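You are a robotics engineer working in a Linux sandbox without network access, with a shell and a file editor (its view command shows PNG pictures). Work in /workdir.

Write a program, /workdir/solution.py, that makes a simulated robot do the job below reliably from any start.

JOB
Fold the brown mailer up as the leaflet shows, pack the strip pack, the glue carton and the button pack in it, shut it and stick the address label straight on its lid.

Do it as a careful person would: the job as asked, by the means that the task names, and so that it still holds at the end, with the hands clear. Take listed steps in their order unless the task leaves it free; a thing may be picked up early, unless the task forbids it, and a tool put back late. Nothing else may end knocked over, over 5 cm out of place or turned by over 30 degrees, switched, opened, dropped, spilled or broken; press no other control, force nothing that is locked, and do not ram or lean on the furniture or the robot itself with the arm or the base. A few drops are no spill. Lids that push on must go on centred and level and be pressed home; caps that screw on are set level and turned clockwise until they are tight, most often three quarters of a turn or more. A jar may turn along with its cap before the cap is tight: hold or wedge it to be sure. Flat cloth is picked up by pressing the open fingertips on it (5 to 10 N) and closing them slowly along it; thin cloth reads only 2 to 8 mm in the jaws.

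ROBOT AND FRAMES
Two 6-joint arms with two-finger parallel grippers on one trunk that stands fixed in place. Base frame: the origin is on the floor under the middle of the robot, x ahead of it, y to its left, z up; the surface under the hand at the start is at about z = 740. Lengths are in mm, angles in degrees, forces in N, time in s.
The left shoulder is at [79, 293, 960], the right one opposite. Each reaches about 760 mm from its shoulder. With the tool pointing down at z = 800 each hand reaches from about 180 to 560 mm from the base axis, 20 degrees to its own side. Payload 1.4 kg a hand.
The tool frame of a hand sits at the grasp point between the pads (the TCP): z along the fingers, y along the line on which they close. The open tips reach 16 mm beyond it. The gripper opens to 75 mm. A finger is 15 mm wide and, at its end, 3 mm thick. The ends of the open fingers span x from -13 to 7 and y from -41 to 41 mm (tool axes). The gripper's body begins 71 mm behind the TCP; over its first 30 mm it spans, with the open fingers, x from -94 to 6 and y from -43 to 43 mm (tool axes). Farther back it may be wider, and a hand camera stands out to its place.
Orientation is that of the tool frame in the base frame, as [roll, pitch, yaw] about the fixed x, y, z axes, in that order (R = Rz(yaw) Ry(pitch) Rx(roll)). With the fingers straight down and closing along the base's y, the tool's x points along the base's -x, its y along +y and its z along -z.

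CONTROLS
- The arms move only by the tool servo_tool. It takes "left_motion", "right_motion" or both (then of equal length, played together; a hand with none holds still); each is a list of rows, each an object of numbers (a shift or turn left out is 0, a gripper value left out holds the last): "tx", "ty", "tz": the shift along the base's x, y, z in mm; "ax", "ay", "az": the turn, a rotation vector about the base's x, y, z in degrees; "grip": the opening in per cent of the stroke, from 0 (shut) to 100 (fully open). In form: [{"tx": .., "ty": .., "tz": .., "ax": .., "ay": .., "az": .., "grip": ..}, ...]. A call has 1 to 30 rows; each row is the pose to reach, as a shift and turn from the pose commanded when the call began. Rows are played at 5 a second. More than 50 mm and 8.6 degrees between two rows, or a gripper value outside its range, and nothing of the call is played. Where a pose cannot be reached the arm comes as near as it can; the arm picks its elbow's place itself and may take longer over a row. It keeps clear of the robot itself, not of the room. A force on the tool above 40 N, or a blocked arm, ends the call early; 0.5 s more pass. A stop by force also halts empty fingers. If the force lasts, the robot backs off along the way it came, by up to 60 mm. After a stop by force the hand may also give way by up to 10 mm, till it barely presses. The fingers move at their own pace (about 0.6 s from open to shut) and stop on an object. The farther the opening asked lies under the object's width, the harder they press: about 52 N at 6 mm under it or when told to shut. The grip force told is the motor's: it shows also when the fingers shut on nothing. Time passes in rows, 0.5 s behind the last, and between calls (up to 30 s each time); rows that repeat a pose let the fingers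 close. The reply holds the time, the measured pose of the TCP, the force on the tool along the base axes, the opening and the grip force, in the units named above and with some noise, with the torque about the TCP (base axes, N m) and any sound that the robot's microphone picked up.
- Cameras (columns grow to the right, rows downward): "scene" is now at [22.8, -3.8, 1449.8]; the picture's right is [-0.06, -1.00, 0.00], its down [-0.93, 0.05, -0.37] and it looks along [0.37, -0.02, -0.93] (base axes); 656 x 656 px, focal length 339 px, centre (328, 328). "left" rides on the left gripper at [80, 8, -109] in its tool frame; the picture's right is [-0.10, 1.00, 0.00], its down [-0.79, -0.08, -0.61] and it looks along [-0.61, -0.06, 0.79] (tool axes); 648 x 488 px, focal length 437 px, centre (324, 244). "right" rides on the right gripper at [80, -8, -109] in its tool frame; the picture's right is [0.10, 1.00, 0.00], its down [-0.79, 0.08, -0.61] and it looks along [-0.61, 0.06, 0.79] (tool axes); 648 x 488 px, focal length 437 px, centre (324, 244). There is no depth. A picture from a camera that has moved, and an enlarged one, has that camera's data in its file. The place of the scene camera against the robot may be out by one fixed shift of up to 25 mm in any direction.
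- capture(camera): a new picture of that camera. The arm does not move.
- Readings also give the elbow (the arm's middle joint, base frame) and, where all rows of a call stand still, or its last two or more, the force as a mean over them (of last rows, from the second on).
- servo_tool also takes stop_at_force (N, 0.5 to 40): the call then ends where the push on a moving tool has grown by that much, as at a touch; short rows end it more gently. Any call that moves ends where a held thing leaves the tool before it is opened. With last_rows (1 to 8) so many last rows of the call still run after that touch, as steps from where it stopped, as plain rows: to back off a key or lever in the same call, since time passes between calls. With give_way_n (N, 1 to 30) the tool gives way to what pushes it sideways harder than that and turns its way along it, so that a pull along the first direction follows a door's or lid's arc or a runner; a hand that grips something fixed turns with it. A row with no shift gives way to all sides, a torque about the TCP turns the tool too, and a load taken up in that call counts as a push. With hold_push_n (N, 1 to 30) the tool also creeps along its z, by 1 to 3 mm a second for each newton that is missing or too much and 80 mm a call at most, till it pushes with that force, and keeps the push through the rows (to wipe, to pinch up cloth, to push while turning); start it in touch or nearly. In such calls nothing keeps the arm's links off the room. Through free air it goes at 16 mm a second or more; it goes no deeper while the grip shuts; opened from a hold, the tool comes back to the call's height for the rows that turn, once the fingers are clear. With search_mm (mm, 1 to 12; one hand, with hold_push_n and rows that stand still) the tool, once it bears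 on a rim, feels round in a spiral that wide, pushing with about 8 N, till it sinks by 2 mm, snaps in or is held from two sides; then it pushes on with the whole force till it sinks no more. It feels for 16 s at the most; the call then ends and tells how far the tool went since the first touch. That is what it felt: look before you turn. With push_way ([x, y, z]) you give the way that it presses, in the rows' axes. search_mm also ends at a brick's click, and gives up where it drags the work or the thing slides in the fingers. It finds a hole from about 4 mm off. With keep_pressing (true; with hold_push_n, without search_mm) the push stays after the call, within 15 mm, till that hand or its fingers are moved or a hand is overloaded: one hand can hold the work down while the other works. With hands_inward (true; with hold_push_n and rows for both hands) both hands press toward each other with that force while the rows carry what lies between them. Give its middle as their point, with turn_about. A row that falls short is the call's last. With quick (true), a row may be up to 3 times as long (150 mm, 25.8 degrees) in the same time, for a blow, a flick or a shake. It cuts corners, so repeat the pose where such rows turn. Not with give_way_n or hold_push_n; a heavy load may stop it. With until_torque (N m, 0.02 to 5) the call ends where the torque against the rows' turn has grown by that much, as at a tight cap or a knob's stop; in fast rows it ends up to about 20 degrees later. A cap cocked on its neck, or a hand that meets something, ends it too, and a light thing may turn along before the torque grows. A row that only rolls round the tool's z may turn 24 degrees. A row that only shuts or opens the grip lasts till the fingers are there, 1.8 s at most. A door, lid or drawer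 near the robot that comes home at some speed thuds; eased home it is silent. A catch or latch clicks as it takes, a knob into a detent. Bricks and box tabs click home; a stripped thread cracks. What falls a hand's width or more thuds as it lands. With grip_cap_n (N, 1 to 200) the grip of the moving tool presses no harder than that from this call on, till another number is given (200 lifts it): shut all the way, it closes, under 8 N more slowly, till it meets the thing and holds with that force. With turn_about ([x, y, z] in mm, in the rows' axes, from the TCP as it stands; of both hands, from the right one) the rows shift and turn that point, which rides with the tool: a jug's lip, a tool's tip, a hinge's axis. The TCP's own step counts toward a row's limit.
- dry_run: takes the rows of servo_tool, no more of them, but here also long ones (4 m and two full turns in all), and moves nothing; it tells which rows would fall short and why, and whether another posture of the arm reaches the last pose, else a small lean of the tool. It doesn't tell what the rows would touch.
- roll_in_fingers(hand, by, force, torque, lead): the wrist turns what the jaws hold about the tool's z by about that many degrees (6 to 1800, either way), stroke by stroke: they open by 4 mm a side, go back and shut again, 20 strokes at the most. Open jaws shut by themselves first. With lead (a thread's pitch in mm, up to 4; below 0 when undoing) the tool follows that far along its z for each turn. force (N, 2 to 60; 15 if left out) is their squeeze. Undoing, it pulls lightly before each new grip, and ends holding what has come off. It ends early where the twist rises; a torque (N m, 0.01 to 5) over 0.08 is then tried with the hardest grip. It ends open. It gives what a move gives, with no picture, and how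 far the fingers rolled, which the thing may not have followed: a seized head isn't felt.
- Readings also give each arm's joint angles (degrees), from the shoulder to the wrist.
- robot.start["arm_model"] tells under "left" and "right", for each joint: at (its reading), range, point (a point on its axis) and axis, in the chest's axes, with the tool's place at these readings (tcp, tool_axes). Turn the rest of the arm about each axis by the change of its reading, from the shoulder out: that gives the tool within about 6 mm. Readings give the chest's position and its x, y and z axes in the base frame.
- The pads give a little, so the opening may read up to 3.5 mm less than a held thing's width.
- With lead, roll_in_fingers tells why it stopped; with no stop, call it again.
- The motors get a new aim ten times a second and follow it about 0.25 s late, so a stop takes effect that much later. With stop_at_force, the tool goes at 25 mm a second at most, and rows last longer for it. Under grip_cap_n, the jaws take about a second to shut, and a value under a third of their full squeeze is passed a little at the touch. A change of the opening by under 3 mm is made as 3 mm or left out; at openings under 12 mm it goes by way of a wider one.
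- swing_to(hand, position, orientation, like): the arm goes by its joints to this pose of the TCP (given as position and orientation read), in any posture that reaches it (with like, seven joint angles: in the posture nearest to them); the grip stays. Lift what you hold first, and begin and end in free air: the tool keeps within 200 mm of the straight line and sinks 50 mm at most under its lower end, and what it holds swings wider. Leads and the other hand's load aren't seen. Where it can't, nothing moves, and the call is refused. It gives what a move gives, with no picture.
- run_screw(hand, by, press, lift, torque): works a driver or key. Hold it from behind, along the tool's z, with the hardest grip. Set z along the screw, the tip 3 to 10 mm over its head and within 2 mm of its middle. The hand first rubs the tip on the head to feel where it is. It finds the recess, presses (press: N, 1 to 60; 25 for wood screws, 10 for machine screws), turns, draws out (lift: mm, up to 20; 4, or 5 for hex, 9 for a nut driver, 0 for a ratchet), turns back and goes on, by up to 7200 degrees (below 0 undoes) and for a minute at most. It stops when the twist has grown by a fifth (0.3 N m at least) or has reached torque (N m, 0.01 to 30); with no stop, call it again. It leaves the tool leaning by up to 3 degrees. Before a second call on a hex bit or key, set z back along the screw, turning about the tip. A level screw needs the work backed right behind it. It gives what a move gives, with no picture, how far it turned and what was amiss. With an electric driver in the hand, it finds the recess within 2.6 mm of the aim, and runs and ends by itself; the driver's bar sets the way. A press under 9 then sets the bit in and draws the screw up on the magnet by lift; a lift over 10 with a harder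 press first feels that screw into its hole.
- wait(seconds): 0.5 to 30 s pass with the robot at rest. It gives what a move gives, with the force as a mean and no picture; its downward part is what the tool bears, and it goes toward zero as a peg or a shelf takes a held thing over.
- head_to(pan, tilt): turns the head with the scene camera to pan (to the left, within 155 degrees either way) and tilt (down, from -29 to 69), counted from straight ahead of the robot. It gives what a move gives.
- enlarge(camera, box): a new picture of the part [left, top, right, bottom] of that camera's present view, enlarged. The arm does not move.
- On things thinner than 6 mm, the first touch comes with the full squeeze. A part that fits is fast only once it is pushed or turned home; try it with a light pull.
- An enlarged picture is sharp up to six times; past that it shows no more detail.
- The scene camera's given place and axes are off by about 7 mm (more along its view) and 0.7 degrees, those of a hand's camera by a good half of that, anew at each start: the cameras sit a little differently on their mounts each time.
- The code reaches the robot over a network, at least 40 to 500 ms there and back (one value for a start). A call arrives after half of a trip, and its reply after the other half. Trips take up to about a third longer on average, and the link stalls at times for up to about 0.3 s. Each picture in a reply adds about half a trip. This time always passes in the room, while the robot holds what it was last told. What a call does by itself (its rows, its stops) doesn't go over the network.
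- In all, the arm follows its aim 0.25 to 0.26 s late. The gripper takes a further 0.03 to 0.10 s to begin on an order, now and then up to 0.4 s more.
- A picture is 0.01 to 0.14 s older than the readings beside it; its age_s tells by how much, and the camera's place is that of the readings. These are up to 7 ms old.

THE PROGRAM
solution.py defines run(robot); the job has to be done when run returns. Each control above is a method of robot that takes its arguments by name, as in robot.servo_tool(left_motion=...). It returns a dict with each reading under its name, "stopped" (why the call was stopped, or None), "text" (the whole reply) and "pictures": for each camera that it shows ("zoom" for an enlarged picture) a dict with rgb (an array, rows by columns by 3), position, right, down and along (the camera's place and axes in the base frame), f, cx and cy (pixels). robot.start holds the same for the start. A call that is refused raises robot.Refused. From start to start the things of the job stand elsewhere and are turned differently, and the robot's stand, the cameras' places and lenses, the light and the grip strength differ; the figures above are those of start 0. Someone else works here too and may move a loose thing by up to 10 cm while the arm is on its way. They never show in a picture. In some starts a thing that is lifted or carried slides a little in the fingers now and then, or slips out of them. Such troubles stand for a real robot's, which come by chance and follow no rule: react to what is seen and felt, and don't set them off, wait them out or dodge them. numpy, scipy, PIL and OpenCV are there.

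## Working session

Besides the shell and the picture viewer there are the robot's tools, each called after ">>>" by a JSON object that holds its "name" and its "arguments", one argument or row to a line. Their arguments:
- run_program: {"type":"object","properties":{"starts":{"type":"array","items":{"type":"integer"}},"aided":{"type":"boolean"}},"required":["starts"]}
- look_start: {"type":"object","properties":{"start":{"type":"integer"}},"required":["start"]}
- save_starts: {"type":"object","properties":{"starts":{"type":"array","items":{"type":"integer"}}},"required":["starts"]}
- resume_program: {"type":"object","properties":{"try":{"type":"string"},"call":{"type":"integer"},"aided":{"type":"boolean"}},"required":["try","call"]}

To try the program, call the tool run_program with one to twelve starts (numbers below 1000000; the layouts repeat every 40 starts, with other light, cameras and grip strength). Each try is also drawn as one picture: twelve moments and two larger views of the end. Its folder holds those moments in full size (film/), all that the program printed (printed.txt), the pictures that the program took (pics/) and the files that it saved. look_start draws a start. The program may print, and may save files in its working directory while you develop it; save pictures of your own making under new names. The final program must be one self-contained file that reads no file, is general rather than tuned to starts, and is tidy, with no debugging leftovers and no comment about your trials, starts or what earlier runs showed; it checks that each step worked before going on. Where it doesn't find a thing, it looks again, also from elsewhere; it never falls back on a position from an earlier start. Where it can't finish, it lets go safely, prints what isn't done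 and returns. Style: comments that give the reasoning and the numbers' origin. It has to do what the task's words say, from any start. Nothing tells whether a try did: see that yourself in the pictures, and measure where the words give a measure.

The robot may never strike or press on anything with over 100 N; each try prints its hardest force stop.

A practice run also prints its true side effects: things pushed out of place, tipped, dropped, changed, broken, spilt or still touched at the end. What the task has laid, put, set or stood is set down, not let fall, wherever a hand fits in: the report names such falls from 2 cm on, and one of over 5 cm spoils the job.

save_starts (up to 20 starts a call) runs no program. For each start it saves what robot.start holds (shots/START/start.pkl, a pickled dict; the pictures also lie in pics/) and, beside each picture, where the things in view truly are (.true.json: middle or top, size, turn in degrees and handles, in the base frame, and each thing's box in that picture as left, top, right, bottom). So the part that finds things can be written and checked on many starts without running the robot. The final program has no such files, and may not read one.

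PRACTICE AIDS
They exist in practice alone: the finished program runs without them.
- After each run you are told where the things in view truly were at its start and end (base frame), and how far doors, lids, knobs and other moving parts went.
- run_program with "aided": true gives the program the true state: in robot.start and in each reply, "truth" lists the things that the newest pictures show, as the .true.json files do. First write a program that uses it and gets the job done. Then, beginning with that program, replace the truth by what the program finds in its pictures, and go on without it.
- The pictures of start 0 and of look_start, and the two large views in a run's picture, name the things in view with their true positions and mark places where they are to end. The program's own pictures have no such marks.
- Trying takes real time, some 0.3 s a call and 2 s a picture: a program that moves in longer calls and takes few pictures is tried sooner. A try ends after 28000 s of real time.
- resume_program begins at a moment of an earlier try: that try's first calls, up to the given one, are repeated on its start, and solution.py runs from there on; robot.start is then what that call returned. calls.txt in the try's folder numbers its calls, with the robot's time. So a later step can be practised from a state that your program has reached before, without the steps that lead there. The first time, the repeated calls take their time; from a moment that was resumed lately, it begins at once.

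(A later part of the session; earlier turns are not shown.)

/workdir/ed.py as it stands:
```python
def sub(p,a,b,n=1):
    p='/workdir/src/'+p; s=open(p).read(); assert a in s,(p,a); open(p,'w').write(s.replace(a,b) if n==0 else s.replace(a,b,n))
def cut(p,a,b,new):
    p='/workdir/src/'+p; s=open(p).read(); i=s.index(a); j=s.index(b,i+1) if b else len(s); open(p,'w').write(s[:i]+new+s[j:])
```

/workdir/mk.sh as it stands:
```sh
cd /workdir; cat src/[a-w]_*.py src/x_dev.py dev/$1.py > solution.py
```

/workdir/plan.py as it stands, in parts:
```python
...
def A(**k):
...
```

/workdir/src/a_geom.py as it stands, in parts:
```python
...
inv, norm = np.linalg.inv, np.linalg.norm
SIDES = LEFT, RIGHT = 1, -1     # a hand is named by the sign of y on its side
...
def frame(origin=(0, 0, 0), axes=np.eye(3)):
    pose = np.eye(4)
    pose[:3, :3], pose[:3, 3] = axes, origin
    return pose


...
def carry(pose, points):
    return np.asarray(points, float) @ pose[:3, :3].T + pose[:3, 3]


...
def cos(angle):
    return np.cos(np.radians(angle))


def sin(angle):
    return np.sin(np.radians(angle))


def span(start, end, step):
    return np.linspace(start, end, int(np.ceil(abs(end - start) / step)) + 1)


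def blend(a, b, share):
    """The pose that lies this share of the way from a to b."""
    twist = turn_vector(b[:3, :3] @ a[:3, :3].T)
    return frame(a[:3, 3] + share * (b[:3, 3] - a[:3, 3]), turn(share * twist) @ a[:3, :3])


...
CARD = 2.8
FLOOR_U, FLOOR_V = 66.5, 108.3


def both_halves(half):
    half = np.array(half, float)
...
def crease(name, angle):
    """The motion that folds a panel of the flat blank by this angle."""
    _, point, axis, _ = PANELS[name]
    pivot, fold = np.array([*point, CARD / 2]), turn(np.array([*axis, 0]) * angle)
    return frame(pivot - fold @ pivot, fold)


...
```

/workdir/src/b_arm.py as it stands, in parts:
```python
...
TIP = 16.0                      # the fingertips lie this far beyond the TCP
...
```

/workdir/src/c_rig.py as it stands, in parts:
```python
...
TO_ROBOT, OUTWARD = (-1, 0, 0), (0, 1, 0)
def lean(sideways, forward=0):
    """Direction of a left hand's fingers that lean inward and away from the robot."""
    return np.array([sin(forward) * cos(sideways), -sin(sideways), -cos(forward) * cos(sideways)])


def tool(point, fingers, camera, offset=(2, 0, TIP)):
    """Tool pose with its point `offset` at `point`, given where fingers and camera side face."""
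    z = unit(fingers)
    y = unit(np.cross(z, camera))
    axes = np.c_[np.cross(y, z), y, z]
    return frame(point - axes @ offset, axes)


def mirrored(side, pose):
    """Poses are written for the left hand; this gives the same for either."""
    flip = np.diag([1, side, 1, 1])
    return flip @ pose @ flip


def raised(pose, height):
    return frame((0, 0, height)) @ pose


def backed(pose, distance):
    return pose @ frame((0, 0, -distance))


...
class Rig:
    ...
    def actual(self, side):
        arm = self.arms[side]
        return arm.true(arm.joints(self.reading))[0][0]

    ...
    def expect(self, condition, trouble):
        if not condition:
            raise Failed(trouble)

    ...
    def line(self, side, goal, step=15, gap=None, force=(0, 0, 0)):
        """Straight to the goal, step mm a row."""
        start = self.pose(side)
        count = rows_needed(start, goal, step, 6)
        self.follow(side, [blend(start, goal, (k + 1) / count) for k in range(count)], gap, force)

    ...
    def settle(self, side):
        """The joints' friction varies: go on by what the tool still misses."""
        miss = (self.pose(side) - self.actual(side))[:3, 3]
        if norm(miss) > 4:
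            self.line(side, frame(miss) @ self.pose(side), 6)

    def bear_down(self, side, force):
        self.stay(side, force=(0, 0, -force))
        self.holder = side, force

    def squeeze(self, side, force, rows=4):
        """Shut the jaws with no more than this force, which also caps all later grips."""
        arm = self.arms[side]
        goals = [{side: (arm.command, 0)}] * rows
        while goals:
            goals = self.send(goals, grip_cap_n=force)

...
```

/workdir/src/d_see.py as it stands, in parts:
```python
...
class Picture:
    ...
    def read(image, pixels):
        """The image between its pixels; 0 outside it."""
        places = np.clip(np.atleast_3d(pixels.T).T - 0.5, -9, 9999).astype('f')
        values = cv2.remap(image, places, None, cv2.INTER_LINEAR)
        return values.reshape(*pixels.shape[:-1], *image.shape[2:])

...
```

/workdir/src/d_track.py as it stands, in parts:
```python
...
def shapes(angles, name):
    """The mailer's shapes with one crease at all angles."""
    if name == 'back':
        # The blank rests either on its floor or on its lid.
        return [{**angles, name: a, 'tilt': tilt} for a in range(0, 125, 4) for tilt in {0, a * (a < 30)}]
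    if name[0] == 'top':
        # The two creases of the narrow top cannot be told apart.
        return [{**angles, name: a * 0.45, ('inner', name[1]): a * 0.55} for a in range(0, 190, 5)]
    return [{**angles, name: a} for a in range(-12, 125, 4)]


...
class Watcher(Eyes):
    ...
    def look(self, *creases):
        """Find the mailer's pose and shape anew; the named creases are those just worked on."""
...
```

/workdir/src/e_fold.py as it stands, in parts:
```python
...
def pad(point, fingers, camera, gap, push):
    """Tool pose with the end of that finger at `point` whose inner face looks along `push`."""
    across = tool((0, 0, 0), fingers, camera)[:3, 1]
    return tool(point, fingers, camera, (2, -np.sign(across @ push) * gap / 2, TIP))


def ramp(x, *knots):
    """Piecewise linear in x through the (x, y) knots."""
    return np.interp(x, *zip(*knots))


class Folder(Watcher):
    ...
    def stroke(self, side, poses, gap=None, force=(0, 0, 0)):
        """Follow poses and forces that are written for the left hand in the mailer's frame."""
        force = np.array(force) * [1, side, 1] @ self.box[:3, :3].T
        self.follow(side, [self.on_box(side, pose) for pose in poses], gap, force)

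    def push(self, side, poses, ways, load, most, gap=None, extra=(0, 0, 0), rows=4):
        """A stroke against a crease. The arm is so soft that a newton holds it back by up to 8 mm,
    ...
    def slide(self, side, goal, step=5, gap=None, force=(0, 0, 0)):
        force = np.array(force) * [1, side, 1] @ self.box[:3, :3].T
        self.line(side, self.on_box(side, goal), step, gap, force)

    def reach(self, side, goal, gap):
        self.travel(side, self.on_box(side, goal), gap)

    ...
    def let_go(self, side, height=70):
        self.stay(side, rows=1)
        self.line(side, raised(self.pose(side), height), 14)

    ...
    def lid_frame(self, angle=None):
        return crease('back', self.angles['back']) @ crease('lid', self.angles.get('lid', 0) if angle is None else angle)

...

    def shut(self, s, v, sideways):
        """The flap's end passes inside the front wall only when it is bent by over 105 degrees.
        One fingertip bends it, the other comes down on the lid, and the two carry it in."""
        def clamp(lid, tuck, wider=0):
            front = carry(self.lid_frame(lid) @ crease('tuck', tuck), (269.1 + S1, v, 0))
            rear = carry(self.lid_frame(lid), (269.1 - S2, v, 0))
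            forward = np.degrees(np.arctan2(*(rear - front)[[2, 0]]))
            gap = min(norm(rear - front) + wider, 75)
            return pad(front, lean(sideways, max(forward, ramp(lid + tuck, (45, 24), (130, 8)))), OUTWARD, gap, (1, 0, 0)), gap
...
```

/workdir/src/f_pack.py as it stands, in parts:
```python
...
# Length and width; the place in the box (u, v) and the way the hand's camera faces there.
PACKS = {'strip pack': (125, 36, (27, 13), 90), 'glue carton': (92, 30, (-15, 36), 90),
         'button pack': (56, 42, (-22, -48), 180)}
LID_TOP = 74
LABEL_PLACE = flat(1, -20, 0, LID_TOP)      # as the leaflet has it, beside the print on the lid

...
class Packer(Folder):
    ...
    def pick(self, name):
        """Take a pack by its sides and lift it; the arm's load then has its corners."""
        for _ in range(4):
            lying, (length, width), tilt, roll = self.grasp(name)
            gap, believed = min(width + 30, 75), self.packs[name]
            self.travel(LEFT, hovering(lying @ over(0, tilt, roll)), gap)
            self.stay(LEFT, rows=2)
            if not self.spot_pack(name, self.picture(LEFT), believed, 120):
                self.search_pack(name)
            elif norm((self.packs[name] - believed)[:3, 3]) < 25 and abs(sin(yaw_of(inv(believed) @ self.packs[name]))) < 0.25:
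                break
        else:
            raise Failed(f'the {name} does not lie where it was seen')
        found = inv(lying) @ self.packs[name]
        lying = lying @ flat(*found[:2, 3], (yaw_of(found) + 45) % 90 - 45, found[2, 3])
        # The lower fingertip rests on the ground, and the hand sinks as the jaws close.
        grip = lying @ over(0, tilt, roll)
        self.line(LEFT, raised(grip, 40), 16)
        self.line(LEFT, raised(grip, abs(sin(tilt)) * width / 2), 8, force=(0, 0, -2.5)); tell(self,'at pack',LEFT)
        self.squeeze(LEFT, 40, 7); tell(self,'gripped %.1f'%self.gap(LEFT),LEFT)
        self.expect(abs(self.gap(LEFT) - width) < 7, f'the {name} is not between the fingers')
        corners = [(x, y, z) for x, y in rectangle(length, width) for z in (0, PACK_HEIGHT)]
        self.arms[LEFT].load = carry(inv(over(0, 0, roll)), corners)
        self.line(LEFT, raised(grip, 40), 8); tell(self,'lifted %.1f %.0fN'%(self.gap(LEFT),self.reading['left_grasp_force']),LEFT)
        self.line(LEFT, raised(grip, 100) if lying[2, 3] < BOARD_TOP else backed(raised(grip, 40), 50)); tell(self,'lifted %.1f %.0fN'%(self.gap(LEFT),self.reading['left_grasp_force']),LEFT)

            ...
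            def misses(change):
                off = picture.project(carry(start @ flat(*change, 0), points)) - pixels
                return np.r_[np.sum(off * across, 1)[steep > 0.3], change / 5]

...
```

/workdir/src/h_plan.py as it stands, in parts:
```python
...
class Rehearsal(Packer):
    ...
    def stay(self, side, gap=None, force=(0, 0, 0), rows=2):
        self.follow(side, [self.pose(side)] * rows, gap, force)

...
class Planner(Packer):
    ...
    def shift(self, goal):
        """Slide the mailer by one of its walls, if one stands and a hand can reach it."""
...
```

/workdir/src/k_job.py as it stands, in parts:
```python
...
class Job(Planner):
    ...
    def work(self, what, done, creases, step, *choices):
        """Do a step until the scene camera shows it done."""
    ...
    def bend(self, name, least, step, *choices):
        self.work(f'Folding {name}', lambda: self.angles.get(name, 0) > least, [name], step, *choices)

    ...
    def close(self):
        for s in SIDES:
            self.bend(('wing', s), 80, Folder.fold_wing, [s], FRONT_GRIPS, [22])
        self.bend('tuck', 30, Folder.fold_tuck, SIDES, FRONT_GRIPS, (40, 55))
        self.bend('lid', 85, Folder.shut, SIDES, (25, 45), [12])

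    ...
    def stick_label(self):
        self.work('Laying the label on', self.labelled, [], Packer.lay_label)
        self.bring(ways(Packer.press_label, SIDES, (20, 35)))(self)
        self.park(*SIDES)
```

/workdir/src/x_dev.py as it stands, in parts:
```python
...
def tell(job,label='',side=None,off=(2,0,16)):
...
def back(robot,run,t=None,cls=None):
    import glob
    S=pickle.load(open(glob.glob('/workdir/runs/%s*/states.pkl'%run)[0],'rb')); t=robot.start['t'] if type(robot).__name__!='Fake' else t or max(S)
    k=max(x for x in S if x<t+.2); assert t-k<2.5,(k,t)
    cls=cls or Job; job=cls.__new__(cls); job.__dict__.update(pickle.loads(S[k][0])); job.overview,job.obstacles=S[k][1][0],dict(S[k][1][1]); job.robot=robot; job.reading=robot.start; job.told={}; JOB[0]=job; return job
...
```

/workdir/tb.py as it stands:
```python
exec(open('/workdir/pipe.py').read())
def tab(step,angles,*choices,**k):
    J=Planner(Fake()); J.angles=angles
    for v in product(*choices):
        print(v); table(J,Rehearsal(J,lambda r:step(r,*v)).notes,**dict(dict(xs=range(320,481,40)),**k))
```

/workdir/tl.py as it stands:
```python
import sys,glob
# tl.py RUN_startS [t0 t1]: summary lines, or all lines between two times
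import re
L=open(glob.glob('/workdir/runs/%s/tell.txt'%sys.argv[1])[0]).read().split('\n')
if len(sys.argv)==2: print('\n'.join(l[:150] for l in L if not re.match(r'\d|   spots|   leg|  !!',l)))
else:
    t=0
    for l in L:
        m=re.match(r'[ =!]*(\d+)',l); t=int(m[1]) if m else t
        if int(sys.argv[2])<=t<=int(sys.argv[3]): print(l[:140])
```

```bash
cd /workdir; python3 tl.py 080_start36 | head -24; python3 tl.py 080_start36 1830 1935; grep -E "^(7[0-2][0-9]) " runs/080_start36/calls.txt | tr '\n' ';' | cut -c1-900; ls runs/081_start36/pics | tail; cat pipe.py
```

```text
== 1648.1 Packing the strip pack ('strip pack', -17, 15) (26,)
   1703 [377.5  98.6   0. ]  
== 1702.6 Packing the glue carton ('glue carton', -17, 15) (34,)
   1762 [369.5 100.2   1.6]  
== 1761.7 Packing the button pack ('button pack', 0, 22) (30,)
Packing the button pack: the button pack is not between the fingers
    1791.1  [[-1, 2, 1, 0, 2, 0], [0, -1, 1, -1, -1, 0], [0, -1, 8], [1, -1, 0]] []
   1804 [369.5 100.2   1.6]  
== 1803.8 Packing the button pack ('button pack', 0, 22) (30,)
   1874 [369.5 100.2   1.6]  
   shift (1, (45, 15)) 65
   1908 [431.7   8.6   1.6]  
   shift (1, (35, -15)) 75
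   1928 [450.4 -20.6   5.3]  
== 1928.1 Folding ('wing', 1) (1,) (-101, 27)
   1977 [448.4 -21.7   6.3] Lwin=101 
   shift (-1, (35, -15)) 61
   2002 [459.9  34.3  -1.6]  
== 2002.2 Folding ('wing', -1) (-1,) (-127, 30)
   2050 [457.8  31.4  -3.2] Lwin=89 Rwin=100 
== 2050.2 Folding tuck (-1,) (35,)
   2077 [482.9  31.7  -3.1] lid=4 tuck=29 
   shift (1, (35, -15)) 30
   2104 [510.3 -68.7  -1.8]  
1841 at pack [-7.8 -1.2  5.6]
1844 gripped 41.3 [-14.3  -1.8   3.8]
1846 lifted 41.3 36N [-5.5 -0.1 -9.2]
1848 lifted 41.3 36N [-2.8 -1.9 -9.1]
1859 above 40.5 [-0.1  0.2  0.6] Rout=90 Rwin=-4
1863 down 40.5 [-5.7  5.9  5.4]
1867 off [ 1.9  2.7 -3.6]
   1874 [369.5 100.2   1.6]  
1894 gripped 2.2 [-1.6  0.8 -2.3]
   shift (1, (45, 15)) 65
   1908 [431.7   8.6   1.6]  
   leg [429.5  10.2   1.6] [431.7   8.6   1.6]
1917 gripped 8.6 [-3.8 -0.4 -3.1] box[431.   13.7   2.1   0. ]
   shift (1, (35, -15)) 75
   1928 [450.4 -20.6   5.3]  
   leg [449.5 -19.8   5.6] [450.4 -20.6   5.3]
== 1928.1 Folding ('wing', 1) (1,) (-101, 27)
700 1873.7 s servo_tool;701 1874.0 s enlarge;702 1874.5 s enlarge;703 1889.1 s servo_tool;704 1890.5 s servo_tool;705 1892.4 s servo_tool;706 1894.3 s servo_tool;707 1895.4 s servo_tool;708 1898.2 s servo_tool;709 1899.2 s servo_tool;710 1900.1 s servo_tool;711 1901.5 s servo_tool;712 1903.2 s servo_tool;713 1906.9 s servo_tool;714 1907.9 s servo_tool;715 1908.2 s enlarge;716 1913.7 s servo_tool;717 1915.5 s servo_tool;718 1917.3 s servo_tool;719 1918.7 s servo_tool;720 1919.7 s servo_tool;721 1920.7 s servo_tool;722 1922.1 s servo_tool;723 1923.7 s servo_tool;724 1927.1 s servo_tool;725 1928.1 s servo_tool;726 1928.4 s enlarge;727 1934.0 s servo_tool;728 1935.8 s servo_tool;729 1937.6 s servo_tool;
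856_zoom.json
856_zoom.png
876_zoom.json
876_zoom.png
889_zoom.json
889_zoom.png
907_zoom.json
907_zoom.png
908_zoom.json
908_zoom.png
__name__='x'; exec(open('/workdir/plan.py').read())
W=pickle.load(open('worlds.pkl','rb'))
def world(k,cls=None):
    w=W[k]; J=(cls or Planner)(Fake()); J.box=w['box']; J.board=w["board"]; J.label=w["label"]; J.packs={n:pickle.load(open("packs.pkl","rb"))[k][n.split()[0]] for n in PACKS}
    J.keep_clear('board',footprint(w['board'],BOARD),766); J.keep_clear('feeder',footprint(w['label']@frame((33,0,0)),FEEDER)|footprint(w['label'],LABEL),815)
    J.keep_clear('leaflet',(GRID[...,0]>w['foot'])&(abs(GRID[...,1]-w['ly'][1]+205)<205)|(GRID[...,0]>900),1140); return J
if sys.argv[0]=='pipe.py':
  for k in map(int,sys.argv[2:]):
    J=world(k); out=[]; t=time.time()
    for name,step,*ch in PLAN[slice(*map(int,sys.argv[1].split(':')))] :
        L=ways(step,*ch); way,route=J.choose(L); v=list(product(*ch))[L.index(way)]
        if route: J.box=route[-1]
        out.append('%s%s %s%s'%(name[:7],'LR'[v[0]<0],J.why[-1],'@%d,%d,%d'%(*J.box[:2,3],yaw_of(J.box)) if route else ''))
        R=Rehearsal(J,way)
        if J.why[-1]<0: out[-1]+=str({k:v for k,v in why(J,R.notes,J.box).items() if v<0})
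        J.angles=R.angles
    print(k,'%.0fs'%(time.time()-t),' | '.join(out),flush=True)
```

```bash
cd /workdir
cat > /tmp/e.py <<'E'
exec(open('/workdir/ed.py').read())
cut('e_fold.py','    def shut(self',None,'''    def lean_on_wall(self, s, forward):
        """Hold the box down by a side wall's ridge, from outside the way of lid and wings."""
        spot = tool((-5, 101, LID_TOP), lean(52, forward), TO_ROBOT)
        self.reach(s, raised(backed(spot, 25), 25), 0)
        self.slide(s, raised(spot, 14), 8)
        self.settle(s)
        self.line(s, raised(self.pose(s), self.box[2, 3] + spot[2, 3] - self.actual(s)[2, 3]), 5, force=(0, 0, -4)); tell(self,'on wall',s)
        self.bear_down(s, 20); tell(self,'hold',s)
        self.expect(carry(self.actual(s), (0, 0, TIP))[2] > self.box[2, 3] + 60, 'the fingers have missed the side wall')

    def shut(self, s, forward, v, sideways):
        """The flap's end passes inside the front wall only when it is bent by over 105 degrees.
        A fingertip that pushes it toward the lid's hinge bends both creases and steers the end in;
        the other fingertip stands over the lid and then presses it down."""
        def on_lid(lid):
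            return carry(self.lid_frame(lid), (LID_END - 42, v, 0))

        def clamp(lid, tuck, wider):
            front = carry(self.lid_frame(lid) @ crease('tuck', tuck), (LID_END + 46, v, 0))
            across = on_lid(lid) - front
            pitch = max(np.degrees(np.arctan2(across[2], across[0])), ramp(lid + tuck, (45, 24), (130, 8)))
            gap = min(norm(across) + wider, 75)
            return pad(front, lean(sideways, pitch), OUTWARD, gap, (1, 0, 0)), gap

        def pressing(lid):
            return pad(on_lid(lid), lean(sideways, 12), OUTWARD, 75, (-1, 0, 0))

        self.lean_on_wall(-s, forward)
        # The lid's and the flap's angles, and how much wider than their corner the jaws stay.
        first = self.angles.get('lid', 0)
        way = np.array([(first, self.angles['tuck'], 12), (8, 68, 12), (17, 88, 12), (27, 104, 9), (38, 116, 6),
                        (52, 117, 2), (67, 117, 2)])
        way[:3, 0] = np.maximum(way[:3, 0], first)
        way[:, 0] = np.maximum.accumulate(way[:, 0])
        pose, gap = clamp(*way[0])
        self.reach(s, raised(pose, 35), gap)
        self.settle(s)
        self.slide(s, pose, 8, force=(0, 0, -1)); tell(self,'touch',s)
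        rows = np.vstack([np.linspace(a, b, 5)[1:] for a, b in zip(way, way[1:])])
        poses, gaps = zip(*[clamp(*row) for row in rows])
        self.push(s, poses, [(sin(lid), 0, -cos(lid)) for lid in rows[:, 0]], 2.8, 5, gaps)
        self.stroke(s, [blend(poses[-1], pressing(70), k / 5) for k in range(1, 6)], np.linspace(gaps[-1], 75, 6)[1:],
                    [(push, 0, -3) for push in (3, 2, 1, 0, 0)]); tell(self,'opened',s)
        self.stay(-s, rows=1)
        self.line(-s, raised(backed(self.pose(-s), 40), 20), 12); tell(self,'alone',s)
        self.stroke(s, [pressing(a) for a in span(73, 90, 3)], force=(0, 0, -4)); tell(self,'down',s)
        self.stay(s, force=(0, 0, -10), rows=4); tell(self,'pressed',s)
        self.let_go(s, 50); tell(self,'off',s)
        self.angles.update(lid=90, tuck=88)
''')
sub('a_geom.py','FLOOR_U, FLOOR_V = 66.5, 108.3\n','FLOOR_U, FLOOR_V = 66.5, 108.3\nLID_END = 269.1     # u of the tuck flap\'s crease\nLID_TOP = 74        # height of the shut box\n')
sub('f_pack.py','LID_TOP = 74\n','')
sub('k_job.py',"self.bend('lid', 85, Folder.shut, SIDES, (25, 45), [12])","self.work('Shutting the lid', lambda: self.angles['lid'] > 84 and self.angles['tuck'] > 75, ['lid', 'tuck'],\n                  Folder.shut, SIDES, (10, 28), (0, 25), (12, 25))")
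E
python3 /tmp/e.py; cat > t21.py <<'E'
__name__='x'; import sys; exec(open('/workdir/tb.py').read())
K=dict(xs=range(340,501,40))
Planner.locked=(1,-1)
tab(Folder.shut,A(**BOX,wings=(1,-1),tuck=46),[1],[10,28],[0,25],[12,25],**K)
E
sh mk.sh g5; python3 t21.py; cat plan.py | head -40
```

```text
(1, 10, 0, 12)
500 .        |2        |3        |5        |1        |         |         
460 253      |665      |666      |776      |775      |  1      |         
420 1100     |6555     |6777     |7777     |7776     |7774     |         
380          |..       |43334    |77776    |77775    |77773    | 763.    
340          |         |     .   |322343   |555551   |66666    |77773    
(1, 10, 0, 25)
500          |         |33       |882      |198      |         |         
460  00      |4550     |8898     |9999     |99993    |  12     |         
420  1000    |55555    |89999    |99999.   |999994   |999971   |         
380          |..   .   |433345   |589999   |699999   |899997   | 763.    
340          |         |     ..  |1223444  |2444555  |4555555  |333331   
(1, 10, 25, 12)
500          |0        |30       |53       |14       |         |         
460 .42      |765      |886.     |9972     |9983     |  12     |         
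420 0100     |65551    |99983    |99994    |99993    |99982    |         
380          |..   .   |433341   |799992   |899980   |99996    | 763.    
340          |         |     .   |322345   |444445   |444553   |555550   
(1, 10, 25, 25)
500          |         |12       |787      |1995     |         |         
460          |2441     |7898     |89997    |99999    |  12     |         
420  .000    |15555    |889993   |899999   |999999   |999971   |         
380          |..   .   |4333452  |5699998  |4799999  |5999971  | 763.    
340          |         |     ..  |1223444. |03334442 |23333340 |111111   
(1, 28, 0, 12)
500 .        |2        |3        |5        |5        |0        |         
460 253      |775      |776      |776      |775      |774      |         
420 10.      |4221     |7776     |7777     |7776     |7774     |7772     
380          |         |10...    |65556    |77775    |77773    |77760    
340          |         |         |..  .0   |544551   |66666    |77773    
(1, 28, 0, 25)
500          |         |33       |882      |998      |099.     |         
460  00      |4550     |8898     |9999     |99993    |99996    |         
420  0.      |42211    |87766    |99999.   |999994   |999996   |999971   
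380          |         |10...0   |555567   |699999   |899999   |999997   
340          |         |         |..  .01  |2444555  |4555555  |3333333  
(1, 28, 25, 12)
500          |0        |30       |53       |74       |05       |         
460 .42      |765      |886.     |9972     |9983     |9972     |         
420 00.      |42211    |87763    |99994    |99993    |99982    |9996.    
380          |         |10...0   |655562   |899980   |99996    |99984    
340          |         |         |..  .0   |444445   |444553   |555550   
(1, 28, 25, 25)
500          |         |12       |787      |9995     |0999     |         
460          |2441     |7898     |89997    |99999    |99999.   |         
420  ..      |12211    |877663   |899999   |999999   |999999   |999971   
380          |         |10...01  |5555678  |4799999  |5999999  |7788870  
340          |         |         |..  .01. |03334442 |23333343 |1111111  
exec(open('/workdir/dry.py').read())
import time
def A(**k):
    a={}
    for n,v in k.items():
        if n in('front','back','lid','tuck'): a[n]=v
        elif n=='ears': a.update({(w+' ear',s):v for w in('front','back') for s in(1,-1)})
        elif n=='rolled':
            for s in v: a.update({('outer',s):90,('top',s):81,('inner',s):99})
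        elif n=='wings':
            for s in v: a[('wing',s)]=100
    return a
UP=dict(front=86,back=86,ears=85); BOX=dict(front=88,back=88,ears=90,rolled=(1,-1))
def chain(j,s,u=-34):
    j.hold(-s,-25,40,lean(15,16),TO_ROBOT,20); j.lift_chain(s,u); j.angles['top',s]=25; j.angles['inner',s]=0; j.raise_side(s); j.roll(s)
def chain2(j,s,u=-30):
    j.take_wall(-s); j.stay(-s,force=(0,0,-18)); j.lift_chain(s,u); j.angles['top',s]=25; j.angles['inner',s]=0; j.raise_side(s); j.roll(s)
def wing(j,s): j.take_wall(-s,35,-30); j.stay(-s,force=(0,0,-18)); j.fold_wing(s)
STEPS={'crease_back':(lambda j:j.crease_back(1),{}),'raise_lid':(lambda j:j.raise_lid(1),A(back=13)),'front':(lambda j:j.fold_front(1),A(back=86,front=14)),
'bear':(lambda j:j.fold_ear(1,'back'),A(front=80,back=80)),'fear':(lambda j:j.fold_ear(1,'front'),A(front=80,back=75)),
'sfront':(lambda j:(j.hold(-1,-25,40,lean(15,16),TO_ROBOT,20),j.straighten(1,'front')),A(front=70,back=70,ears=83)),
'sback':(lambda j:(j.hold(-1,-25,40,lean(15,16),TO_ROBOT,20),j.straighten(1,'back')),A(front=82,back=70,ears=83)),
'chain':(lambda j:chain(j,1),A(**UP)),'chain2':(lambda j:chain2(j,1),A(**UP,rolled=(-1,))),'wing':(lambda j:wing(j,1),A(**BOX)),
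'tuck':(lambda j:j.fold_tuck(1),A(**BOX,wings=(1,-1))),'shut':(lambda j:j.shut(1),A(**BOX,wings=(1,-1),tuck=42))}
def why(J,notes,place):
    m={}
    for n in notes:
        for k,v in J.margins(n,place[None]).items(): m[k]=min(m.get(k,999),v[0])
    return {k:int(v) for k,v in m.items() if v<20}
def table(J,notes,xs=range(300,461,20),ys=range(200,-201,-50),ps=range(-30,31,10)):
    P=np.array([flat(x,y,p) for x in xs[::-1] for p in ps for y in ys]); t=time.time(); S=J.spare(notes,P).reshape(len(xs),len(ps),len(ys))
    print('    '+' '.join(('%d'%p).center(len(ys)) for p in ps),len(notes),'%.1fs'%(time.time()-t),'best %d'%S.max(),P[S.argmax()][:2,3],yaw_of(P[S.argmax()]).round(),why(J,notes,P[S.argmax()]))
    for x,r in zip(xs[::-1],S):
        if r.max()>-10: print(x,'|'.join(''.join(' ' if v<=-10 else '.' if v<0 else str(min(9,int(v/5))) for v in q) for q in r))
if __name__=='__main__':
    J=Planner(Fake())
    for n in sys.argv[1:] or STEPS:
        f,a=STEPS[n]; J.angles=a; print(n); table(J,Rehearsal(J,f).notes)
```

```bash
cd /workdir; cat > /tmp/e.py <<'E'
exec(open('/workdir/ed.py').read())
sub('d_track.py',"""    return [{**angles, name: a} for a in range(-12, 125, 4)]""","""    if name == 'lid' and angles.get('tuck', 0) > 25:
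        return [{**angles, name: a, 'tuck': tuck} for a in range(-12, 96, 4) for tuck in (50, 70, 90)]
    return [{**angles, name: a} for a in range(-12, 125, 4)]""")
sub('f_pack.py',"""        self.line(LEFT, raised(grip, 40), 16)
        self.line(LEFT, raised(grip, abs(sin(tilt)) * width / 2), 8, force=(0, 0, -2.5)); tell(self,'at pack',LEFT)
""","""        self.line(LEFT, raised(grip, 45), 16)
        self.line(LEFT, raised(grip, 30), 6); tell(self,'over pack',LEFT)
        grip = self.settle(LEFT) @ grip
        self.line(LEFT, raised(grip, abs(sin(tilt)) * width / 2), 8, force=(0, 0, -2.5)); tell(self,'at pack',LEFT)
""")
sub('c_rig.py','''        """The joints' friction varies: go on by what the tool still misses."""
        miss = (self.pose(side) - self.actual(side))[:3, 3]
        if norm(miss) > 4:
            self.line(side, frame(miss) @ self.pose(side), 6)
''','''        """The joints' friction varies: go on by what the tool still misses. Returns that shift."""
        miss = (self.pose(side) - self.actual(side)) @ (0, 0, TIP, 1)
        if norm(miss) < 3.5:
            return np.eye(4)
        self.line(side, frame(miss[:3]) @ self.pose(side), 6)
        return frame(miss[:3])
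''')
sub('f_pack.py',"""(-15, 36), 90),
         'button pack': (56, 42, (-22, -48), 180)}""","""(-15, 31), 90),
         'button pack': (56, 42, (-22, -52), 180)}""")
E
python3 /tmp/e.py; cat t18.py; cat > dev/g5.py <<'E'
def trial(robot):
    job=back(robot,'081_start36'); job.look()
    job.close(); job.stick_label()
TRIES=1
E
sh mk.sh g5
```

```text
exec(open('/workdir/t17.py').read())
mode=sys.argv[1]; rng=np.random.default_rng(1)
for r in sys.argv[2:] or RUNS:
    O=obstacles(r); L=looks(r); out=[]; T=[]
    for i,l in enumerate(L):
        J=Watcher(Fake()); J.box,J.angles=l['before']; J.seen=L[i-1]['angles'] if i else J.angles; J.cards={None:l['card']}; J.obstacles=O; J.picture=lambda **k:pic(l)
        J.locked=[s for s in SIDES if l['angles'].get(('top',s),0)>76 and l['angles'].get(('inner',s),0)>85]
        if mode=='m': J.box=l['box']@flat(*rng.uniform(-70,70,2),rng.uniform(-20,20),0)
        t=time.time()
        try: J.look(*l['creases'])
        except Failed: pr(r,i,'LOST'); continue
        T.append(time.time()-t); b,a=J.box,J.angles
        for x in (a,l['angles']):
            for s in SIDES: x['top',s]=x.get(('top',s),0)+x.pop(('inner',s),0)
        d=inv(l['box'])@b; m=min(J.misfit); out.append(m)
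        if a['tilt']>3: d[0,3]+=66*(1-cos(a['tilt'])); l['angles']['tilt']=a['tilt']
        if norm(d[:2,3])>2.5 or abs(yaw_of(d))>1 or max(abs(v-l['angles'].get(k,0)) for k,v in a.items())>7 or m>.01:
            pr(r,i,[short(c) for c in l['creases']],np.round(1000*np.array(J.misfit)),diff(l,b,a,7),flush=True)
        for s in SIDES: l['angles']['inner',s]=max(0,l['angles']['top',s]-81); l['angles']['top',s]-=l['angles']['inner',s]
    pr(r,len(L),'t %.1f max %.1f'%(np.mean(T),max(T)),'mis med %.3f'%np.median(out))
```

>>> {"name": "resume_program", "arguments": {
  "try": "081_start36",
  "call": 816,
  "aided": true
}}

```text
start 36: the program ran to its end; ended at 2210 s after 24 calls; force stops 0; side effects: none; picture: runs/082_start36/film.png
truly, at the start (base frame, mm): brown mailer middle [365.0, -1.0, 741.0], turned -83.0 degrees; strip pack middle [617.0, 342.0, 757.0], turned -90.0 degrees; brown mailer inside top [369.0, 0.0, 743.0], turned -83.0 degrees; glue carton middle [542.0, 343.0, 757.0], turned -90.0 degrees; button pack middle [467.0, 343.0, 757.0], turned -90.0 degrees; address label middle [374.0, -343.0, 815.0], turned -82.0 degrees; brown mailer right front ear middle [280.0, -147.0, 741.0], turned to -0.0 degrees (shut 90.0, open 0.0); brown mailer right outer wall middle [382.0, -145.0, 741.0], turned to 0.0 degrees (shut 90.0, open 0.0); brown mailer front wall middle [263.0, -13.0, 741.0], turned to 0.0 degrees (shut 90.0, open 0.0); brown mailer right wall top middle [387.0, -184.0, 741.0], turned to 0.0 degrees (shut 90.0, open 0.0); brown mailer right inner wall middle [391.0, -223.0, 741.0], turned to 0.0 degrees (shut 90.0, open 0.0); brown mailer right back ear middle [482.0, -123.0, 741.0], turned to 0.0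 degrees (shut 90.0, open 0.0); brown mailer back wall middle [467.0, 11.0, 741.0], turned to -0.0 degrees (shut 90.0, open 0.0); brown mailer left front ear middle [248.0, 121.0, 741.0], turned to -0.0 degrees (shut 90.0, open 0.0); label feeder middle [406.0, -338.0, 777.0], turned -82.0 degrees; brown mailer left outer wall middle [348.0, 143.0, 741.0], turned to 0.0 degrees (shut 90.0, open 0.0)
truly, at the end (base frame, mm): brown mailer middle [434.0, 18.0, 741.0], turned -105.0 degrees; button pack middle [537.0, 356.0, 757.0], turned -89.0 degrees; address label middle [374.0, -343.0, 815.0], turned -82.0 degrees; label feeder middle [406.0, -339.0, 777.0], turned -82.0 degrees; order picking board middle [543.0, 343.0, 744.0], turned -90.0 degrees; brown mailer right wall top middle [406.0, -84.0, 815.0], turned to 88.6 degrees (shut 90.0, open 0.0); brown mailer left wall top middle [461.0, 119.0, 815.0], turned to 85.1 degrees (shut 90.0, open 0.0); brown mailer right lid wing middle [406.0, -70.0, 833.0], turned to 99.8 degrees (shut 90.0, open 0.0); brown mailer left lid wing middle [455.0, 108.0, 833.0], turned to 99.8 degrees (shut 90.0, open 0.0); brown mailer right outer wall middle [405.0, -87.0, 778.0], turned to 89.6 degrees (shut 90.0, open 0.0); brown mailer right inner wall middle [407.0, -80.0, 779.0], turned to 90.8 degrees (shut 90.0, open 0.0); brown mailer left outer wall middle [462.0, 122.0, 778.0], turned to 89.7 degrees (shut 90.0, open 0.0); brown mailer right front ear middle [371.0, -74.0, 776.0], turned to 89.6 degrees (shut 90.0, open 0.0); brown mailer tuck flap middle [367.0, 36.0, 884.0], turned to 54.9 degrees (shut 90.0, open 0.0); brown mailer front wall middle [370.0, 35.0, 778.0], turned to 90.7 degrees (shut 90.0, open 0.0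); brown mailer lid middle [447.0, 14.0, 854.0], turned to 51.4 degrees (shut 90.0, open 0.0)
truly, parts that move: brown mailer right front ear turns from 90 (shut) to 0 (open) degrees: -0 at the start, -0 to 90 on the way, 89.6 at the end; brown mailer right outer wall turns from 90 (shut) to 0 (open) degrees: 0 at the start, 0 to 90.3 on the way, 89.6 at the end; brown mailer front wall turns from 90 (shut) to 0 (open) degrees: 0 at the start, 0 to 91.1 on the way, 90.7 at the end; brown mailer right wall top turns from 90 (shut) to 0 (open) degrees: 0 at the start, 0 to 89.8 on the way, 88.6 at the end; brown mailer right inner wall turns from 90 (shut) to 0 (open) degrees: 0 at the start, 0 to 90.9 on the way, 90.8 at the end; brown mailer right back ear turns from 90 (shut) to 0 (open) degrees: 0 at the start, 0 to 0 on the way, 0 at the end; brown mailer back wall turns from 90 (shut) to 0 (open) degrees: -0 at the start, -0 to 91.1 on the way, 91 at the end; brown mailer left front ear turns from 90 (shut) to 0 (open) degrees: -0 at the start, -0 to 89.6 on the way, 89.6 at the end
FAILED Failed('Shutting the lid did not work') [2214, 2086, 2052, 413]
cpu 11
```

```bash
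cd /workdir; cat runs/082_start36/tell.txt | tail -30
```

```text
   2155 [411.   5.  -2.]   
== 2154.9 Shutting the lid (1, 10, 0, 25) (48,)
2170 on wall [-2.4 -1.8  1.4] box[410.7  11.3  -2.    0. ] Rtop=89 Rout=90 Rinn=91 Rfe=90 Rwin=100 front=89 back=91 tuck=40 Lwin=100
2172 hold [-3.2 -3.1 -3.6] F25
2181 touch [-1.   3.1 -3.4] F24 tuck=49 lid=3
2183 load 1.9 [-2.7  3.4 -5.4] F24 tuck=73 lid=14
2184 load 2.9 [-0.6  3.5  4. ] F25 tuck=84 lid=22
2186 load 3.6 [-8.8  4.4 -1.7] F23 tuck=97 lid=37 Ltop=85
2188 load 3.8 [-16.8   6.  -12.3] F23 tuck=102 lid=55
2189 load 5.0 [-17.    5.9 -12.6] F23 tuck=94 lid=68
2191 load 5.0 [-10.9   7.9  -6.9] F25 box[418.2   8.1  -5.5   0. ] tuck=86 front=91 lid=78
2193 opened [ 5.5  6.  -3.3] F26 box[421.    7.2  -6.9   0. ] tuck=55 lid=75
2196 alone [ 2.9  6.2 -3.7]
2198 down [12.3 -1.1 13.5] box[427.1   1.4  -6.5   0. ] lid=82 Lwin=102 Lfe=90
2200 pressed [12.3 -0.7 12.3]
2203 off [ 5.3  0.4 -2.4] box[424.    1.8  -6.3   0. ] lid=65 Lwin=100
   2210 [433.  11. -16.] lid=52 tuck=61  
FAILED Failed('Shutting the lid did not work') [2214, 2086, 2052, 413]
```

View /workdir/runs/082_start36/film.png

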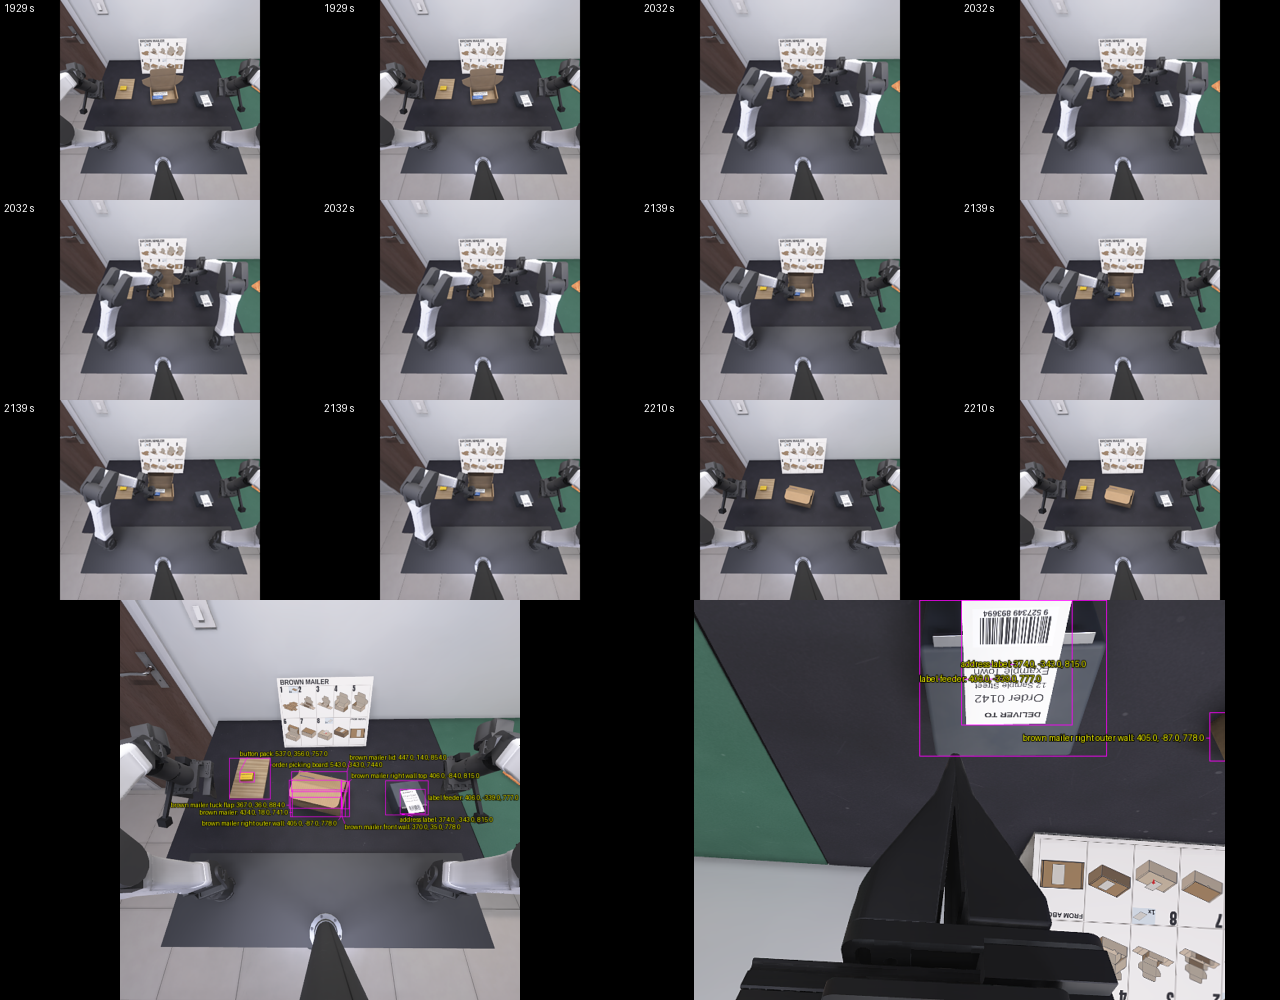

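```bash
cd /workdir; cat > /tmp/e.py <<'E'
exec(open('/workdir/ed.py').read())
cut('e_fold.py','    def shut(self',None,'''    def shut(self, s, forward, v, sideways):
        """The flap's end passes inside the front wall only when it is bent by over 105 degrees.
        A fingertip that pushes it toward the lid's hinge bends both creases. Then the jaws take the
        corner of lid and flap and carry it in, and the other fingertip presses the lid down."""
        def on_lid(lid):
            return carry(self.lid_frame(lid), (LID_END - 42, v, 0))

        def clamp(lid, tuck, out=42, wider=0):
            front = carry(self.lid_frame(lid) @ crease('tuck', tuck), (LID_END + out, v, 0))
            across = on_lid(lid) - front
            pitch = max(np.degrees(np.arctan2(across[2], across[0])), ramp(lid + tuck, (45, 24), (130, 8)))
            gap = min(norm(across) + wider, 75)
            return pad(front, lean(sideways, pitch), OUTWARD, gap, (1, 0, 0)), gap

        def pressing(lid):
            return pad(on_lid(lid), lean(sideways, 12), OUTWARD, 75, (-1, 0, 0))

        def toward_hinge(lid, force):
            return force * np.array([sin(lid), 0, -cos(lid)])

        self.lean_on_wall(-s, forward)
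        # The fingertip slips by some 10 mm while the flap is still steep.
        way = np.linspace((self.angles.get('lid', 0), self.angles['tuck'], 52, 10), (42, 110, 42, 10), 19)
        way = np.vstack([way, [way[-1]] * 3])
        pose, gap = clamp(*way[0])
        self.reach(s, raised(pose, 35), gap)
        self.slide(s, raised(pose, 15), 8)
        offset = (inv(self.box) @ self.settle(s) @ self.box)[:3, 3] * (1, s, 1)
        self.slide(s, frame(offset) @ pose, 6); tell(self,'touch',s)
        for rows in way[1:].reshape(-1, 3, 4):
            poses, gaps = zip(*[clamp(*row) for row in rows])
            self.stroke(s, [frame(offset) @ pose for pose in poses], gaps,
                        [toward_hinge(lid, ramp(tuck - way[0, 1], (0, 1), (30, 4))) for lid, tuck, *_ in rows])
            lag = (poses[-1] - mirrored(s, inv(self.box) @ self.actual(s))) @ (0, 0, TIP, 1)
            offset = np.clip(offset + 0.6 * lag[:3], -20, 20); tell(self,'%d %d lag %s off %s'%(*rows[-1,:2],lag[:3],offset))
        self.squeeze(s, 8, 7); tell(self,'clamped %.1f %.1f'%(self.gap(s),self.reading[self.arms[s].name+'_grasp_force']),s)
        arc = span(45, 68, 3)
        for arc in np.array_split(arc,3): self.stroke(s, [frame(offset / 2) @ clamp(lid, 112)[0] for lid in arc], force=[toward_hinge(lid, 3.5) for lid in arc]); tell(self,'lid %d gap %.1f'%(arc[-1],self.gap(s)),s)
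        self.stroke(s, [blend(clamp(68, 112)[0], pressing(70), k / 5) for k in range(1, 6)], np.linspace(self.gap(s), 75, 6)[1:],
                    [(push, 0, -3) for push in (2.5, 1.5, 0.5, 0, 0)]); tell(self,'opened',s)
        self.stay(-s, rows=1)
        self.line(-s, raised(backed(self.pose(-s), 40), 20), 12); tell(self,'alone',s)
        self.stroke(s, [pressing(a) for a in span(73, 90, 3)], force=(0, 0, -4)); tell(self,'down',s)
        self.stay(s, force=(0, 0, -10), rows=4); tell(self,'pressed',s)
        self.let_go(s, 100); tell(self,'off',s)
        self.angles.update(lid=90, tuck=88)
''')
sub('k_job.py',"(10, 28), (0, 25), (12, 25))","(10, 28), [-10], (15, 25))")
E
python3 /tmp/e.py; sed -i 's/TRIES=1/TRIES=2/' dev/g5.py; sh mk.sh g5;  cat > t21.py <<'E'
__name__='x'; import sys; exec(open('/workdir/tb.py').read())
K=dict(xs=range(340,501,40))
Planner.locked=(1,-1)
tab(Folder.shut,A(**BOX,wings=(1,-1),tuck=46),[1],[10],[-10,-30],[15,25],**K)
E
python3 t21.py
```

```text
(1, 10, -10, 15)
500          |1        |3.       |5.       |1.       |         |         
460 253      |555      |556      |666      |666      |  1      |         
420 1100     |5555     |6666     |6666     |6666     |6666     |         
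380          |..       |43334    |66666    |66666    |66664    | 663.    
340          |         |     .   |322345   |555563   |666660   |66665    
(1, 10, -10, 25)
500          |         |33       |870      |195      |         |         
460  10      |4661     |8997     |9999     |9999     |  12     |         
420  1000    |65555    |89999    |99999    |99999    |99997    |         
380          |..   .   |433345   |999999   |999999   |999997   | 763.    
340          |         |     ..  |3223444  |4455555  |5556665  |444441   
(1, 10, -30, 15)
500 0        |2        |2        |2        |1        |         |         
460 222      |222      |222      |222      |222      |         |         
420 1100     |2222     |2222     |2222     |2222     |2222     |         
380          |..       |22222    |22222    |22222    |2222     | 222     
340          |         |     .   |22222    |22222    |22222    |22222    
(1, 10, -30, 25)
500          |.        |43       |55       |15       |         |         
460 .32      |555.     |5553     |5555     |5555     |  12     |         
420 01000    |55555    |55555    |55555    |56665    |66665    |         
380          |..   .   |433345   |566665   |666665   |666665   | 663.    
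340          |         |     .   |322344   |555666   |666665   |556661   
```

>>> {"name": "resume_program", "arguments": {
  "try": "081_start36",
  "call": 816,
  "aided": true
}}

```text
start 36: the program ran to its end; ended at 2229 s after 39 calls; force stops 0; side effects: none; picture: runs/083_start36/film.png
truly, at the start (base frame, mm): brown mailer middle [365.0, -1.0, 741.0], turned -83.0 degrees; strip pack middle [617.0, 342.0, 757.0], turned -90.0 degrees; brown mailer inside top [369.0, 0.0, 743.0], turned -83.0 degrees; glue carton middle [542.0, 343.0, 757.0], turned -90.0 degrees; button pack middle [467.0, 343.0, 757.0], turned -90.0 degrees; address label middle [374.0, -343.0, 815.0], turned -82.0 degrees; brown mailer right front ear middle [280.0, -147.0, 741.0], turned to -0.0 degrees (shut 90.0, open 0.0); brown mailer right outer wall middle [382.0, -145.0, 741.0], turned to 0.0 degrees (shut 90.0, open 0.0); brown mailer front wall middle [263.0, -13.0, 741.0], turned to 0.0 degrees (shut 90.0, open 0.0); brown mailer right wall top middle [387.0, -184.0, 741.0], turned to 0.0 degrees (shut 90.0, open 0.0); brown mailer right inner wall middle [391.0, -223.0, 741.0], turned to 0.0 degrees (shut 90.0, open 0.0); brown mailer right back ear middle [482.0, -123.0, 741.0], turned to 0.0 degrees (shut 90.0, open 0.0); brown mailer back wall middle [467.0, 11.0, 741.0], turned to -0.0 degrees (shut 90.0, open 0.0); brown mailer left front ear middle [248.0, 121.0, 741.0], turned to -0.0 degrees (shut 90.0, open 0.0); label feeder middle [406.0, -338.0, 777.0], turned -82.0 degrees; brown mailer left outer wall middle [348.0, 143.0, 741.0], turned to 0.0 degrees (shut 90.0, open 0.0)
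truly, at the end (base frame, mm): brown mailer middle [410.0, 11.0, 741.0], turned -92.0 degrees; button pack middle [537.0, 356.0, 757.0], turned -89.0 degrees; address label middle [374.0, -343.0, 815.0], turned -82.0 degrees; label feeder middle [406.0, -339.0, 777.0], turned -82.0 degrees; order picking board middle [543.0, 343.0, 744.0], turned -90.0 degrees; brown mailer left wall top middle [414.0, 116.0, 815.0], turned to 85.2 degrees (shut 90.0, open 0.0); brown mailer right wall top middle [407.0, -94.0, 815.0], turned to 88.5 degrees (shut 90.0, open 0.0); brown mailer left front ear middle [377.0, 117.0, 777.0], turned to 89.6 degrees (shut 90.0, open 0.0); brown mailer left outer wall middle [414.0, 119.0, 778.0], turned to 89.6 degrees (shut 90.0, open 0.0); brown mailer right front ear middle [370.0, -93.0, 777.0], turned to 89.6 degrees (shut 90.0, open 0.0); brown mailer right outer wall middle [407.0, -98.0, 778.0], turned to 89.6 degrees (shut 90.0, open 0.0); brown mailer left inner wall middle [413.0, 112.0, 779.0], turned to 94.2 degrees (shut 90.0, open 0.0); brown mailer left lid wing middle [412.0, 102.0, 796.0], turned to 102.8 degrees (shut 90.0, open 0.0); brown mailer right lid wing middle [406.0, -81.0, 796.0], turned to 100.1 degrees (shut 90.0, open 0.0); brown mailer right inner wall middle [407.0, -90.0, 779.0], turned to 91.0 degrees (shut 90.0, open 0.0); brown mailer tuck flap middle [348.0, 13.0, 798.0], turned to 95.2 degrees (shut 90.0, open 0.0)
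truly, parts that move: brown mailer right front ear turns from 90 (shut) to 0 (open) degrees: -0 at the start, -0 to 90 on the way, 89.6 at the end; brown mailer right outer wall turns from 90 (shut) to 0 (open) degrees: 0 at the start, 0 to 90.3 on the way, 89.6 at the end; brown mailer front wall turns from 90 (shut) to 0 (open) degrees: 0 at the start, 0 to 89.4 on the way, 89.1 at the end; brown mailer right wall top turns from 90 (shut) to 0 (open) degrees: 0 at the start, 0 to 88.6 on the way, 88.5 at the end; brown mailer right inner wall turns from 90 (shut) to 0 (open) degrees: 0 at the start, 0 to 91 on the way, 91 at the end; brown mailer right back ear turns from 90 (shut) to 0 (open) degrees: 0 at the start, 0 to 0 on the way, 0 at the end; brown mailer back wall turns from 90 (shut) to 0 (open) degrees: -0 at the start, -0 to 91 on the way, 89.4 at the end; brown mailer left front ear turns from 90 (shut) to 0 (open) degrees: -0 at the start, -0 to 89.6 on the way, 89.6 at the end
Laying the label on: the hands cannot reach the mailer to slide it
Laying the label on: the hands cannot reach the mailer to slide it
FAILED Failed('Laying the label on did not work') [2221, 2105, 2059, 413]
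cpu 15
```

```bash
cd /workdir; cat runs/083_start36/tell.txt | cut -c1-150 | tail -70
```

```text
   2155 [411.   5.  -2.]   
== 2154.9 Shutting the lid (1, 10, -10, 25) (45,)
2167 on wall [-1.9 -3.   1. ] box[410.9  12.1  -1.9   0. ] Rtop=88 Rout=90 Rinn=91 Rfe=90 Rwin=100 front=89 back=91 tuck=40 Lwin=100
2168 hold [-2.1 -4.  -3.6] F25
2179 touch [-1.6 -1.5 -4. ] F24 tuck=44 lid=2
2180 7 53 lag [-3.1 -1.5 -1.2] off [1.3 1.5 5.5]  F24 tuck=57 lid=8
2182 14 65 lag [-3.8 -1.9  0.9] off [-1.1  0.4  6. ]  F24 tuck=74 lid=14
2183 21 76 lag [-2.  -2.  -4.1] off [-2.2 -0.8  3.6]  F23 tuck=78 lid=22
2184 28 87 lag [ 2.2 -4.3 -1.8] off [-0.9 -3.4  2.5]  F23 tuck=86 lid=31
2186 35 98 lag [ 3.1 -3.   1.2] off [ 1.  -5.2  3.3]  F24 tuck=100 lid=39 Ltop=85
2188 42 110 lag [ 5.6 -3.2  3.4] off [ 4.3 -7.1  5.3]  F23 tuck=108 lid=47
2189 42 110 lag [ 4.5 -3.7  2. ] off [ 7.  -9.4  6.5]  F24
2192 clamped 50.2 6.6 [-7.7 11.2 -6.9] F24 tuck=114 lid=44
2193 lid 50 gap 50.0 [-3.6  8.4 -4.3] F24 lid=55
2195 lid 59 gap 50.0 [-3.4  8.9 -5.3] F23 lid=64
2196 lid 68 gap 49.7 [-2.3  9.4 -4.6] F23 lid=72
2198 opened [13.2  2.5  3. ] F23 tuck=103 lid=66
2201 alone [12.6  2.3  3.4]
2204 down [ 9.1  2.9 12.4] box[409.1  12.9  -2.1   0. ] tuck=96 lid=82
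2205 pressed [10.1  3.2 11.3]
2209 off [ 3.7  1.2 -2.6] box[410.2  11.1  -1.7   0. ] Lwin=103
   2216 [410.   5.  -2.] lid=94 tuck=84  
Laying the label on: the hands cannot reach the mailer to slide it
    2215.5  [[0, -2, 1, 1, 1, 1], [0, -1, 1, 2, 2, -2], [7, 2, 2], [6, -2, 2]] []
   2222 [411.   5.  -2.]   
Laying the label on: the hands cannot reach the mailer to slide it
    2222.3  [[0, -1, 1, 1, 1, 1], [0, -1, 1, 1, 1, -1], [7, 2, 2], [5, -2, 2]] []
   2228 [411.   5.  -2.]   
FAILED Failed('Laying the label on did not work') [2221, 2105, 2059, 413]
```

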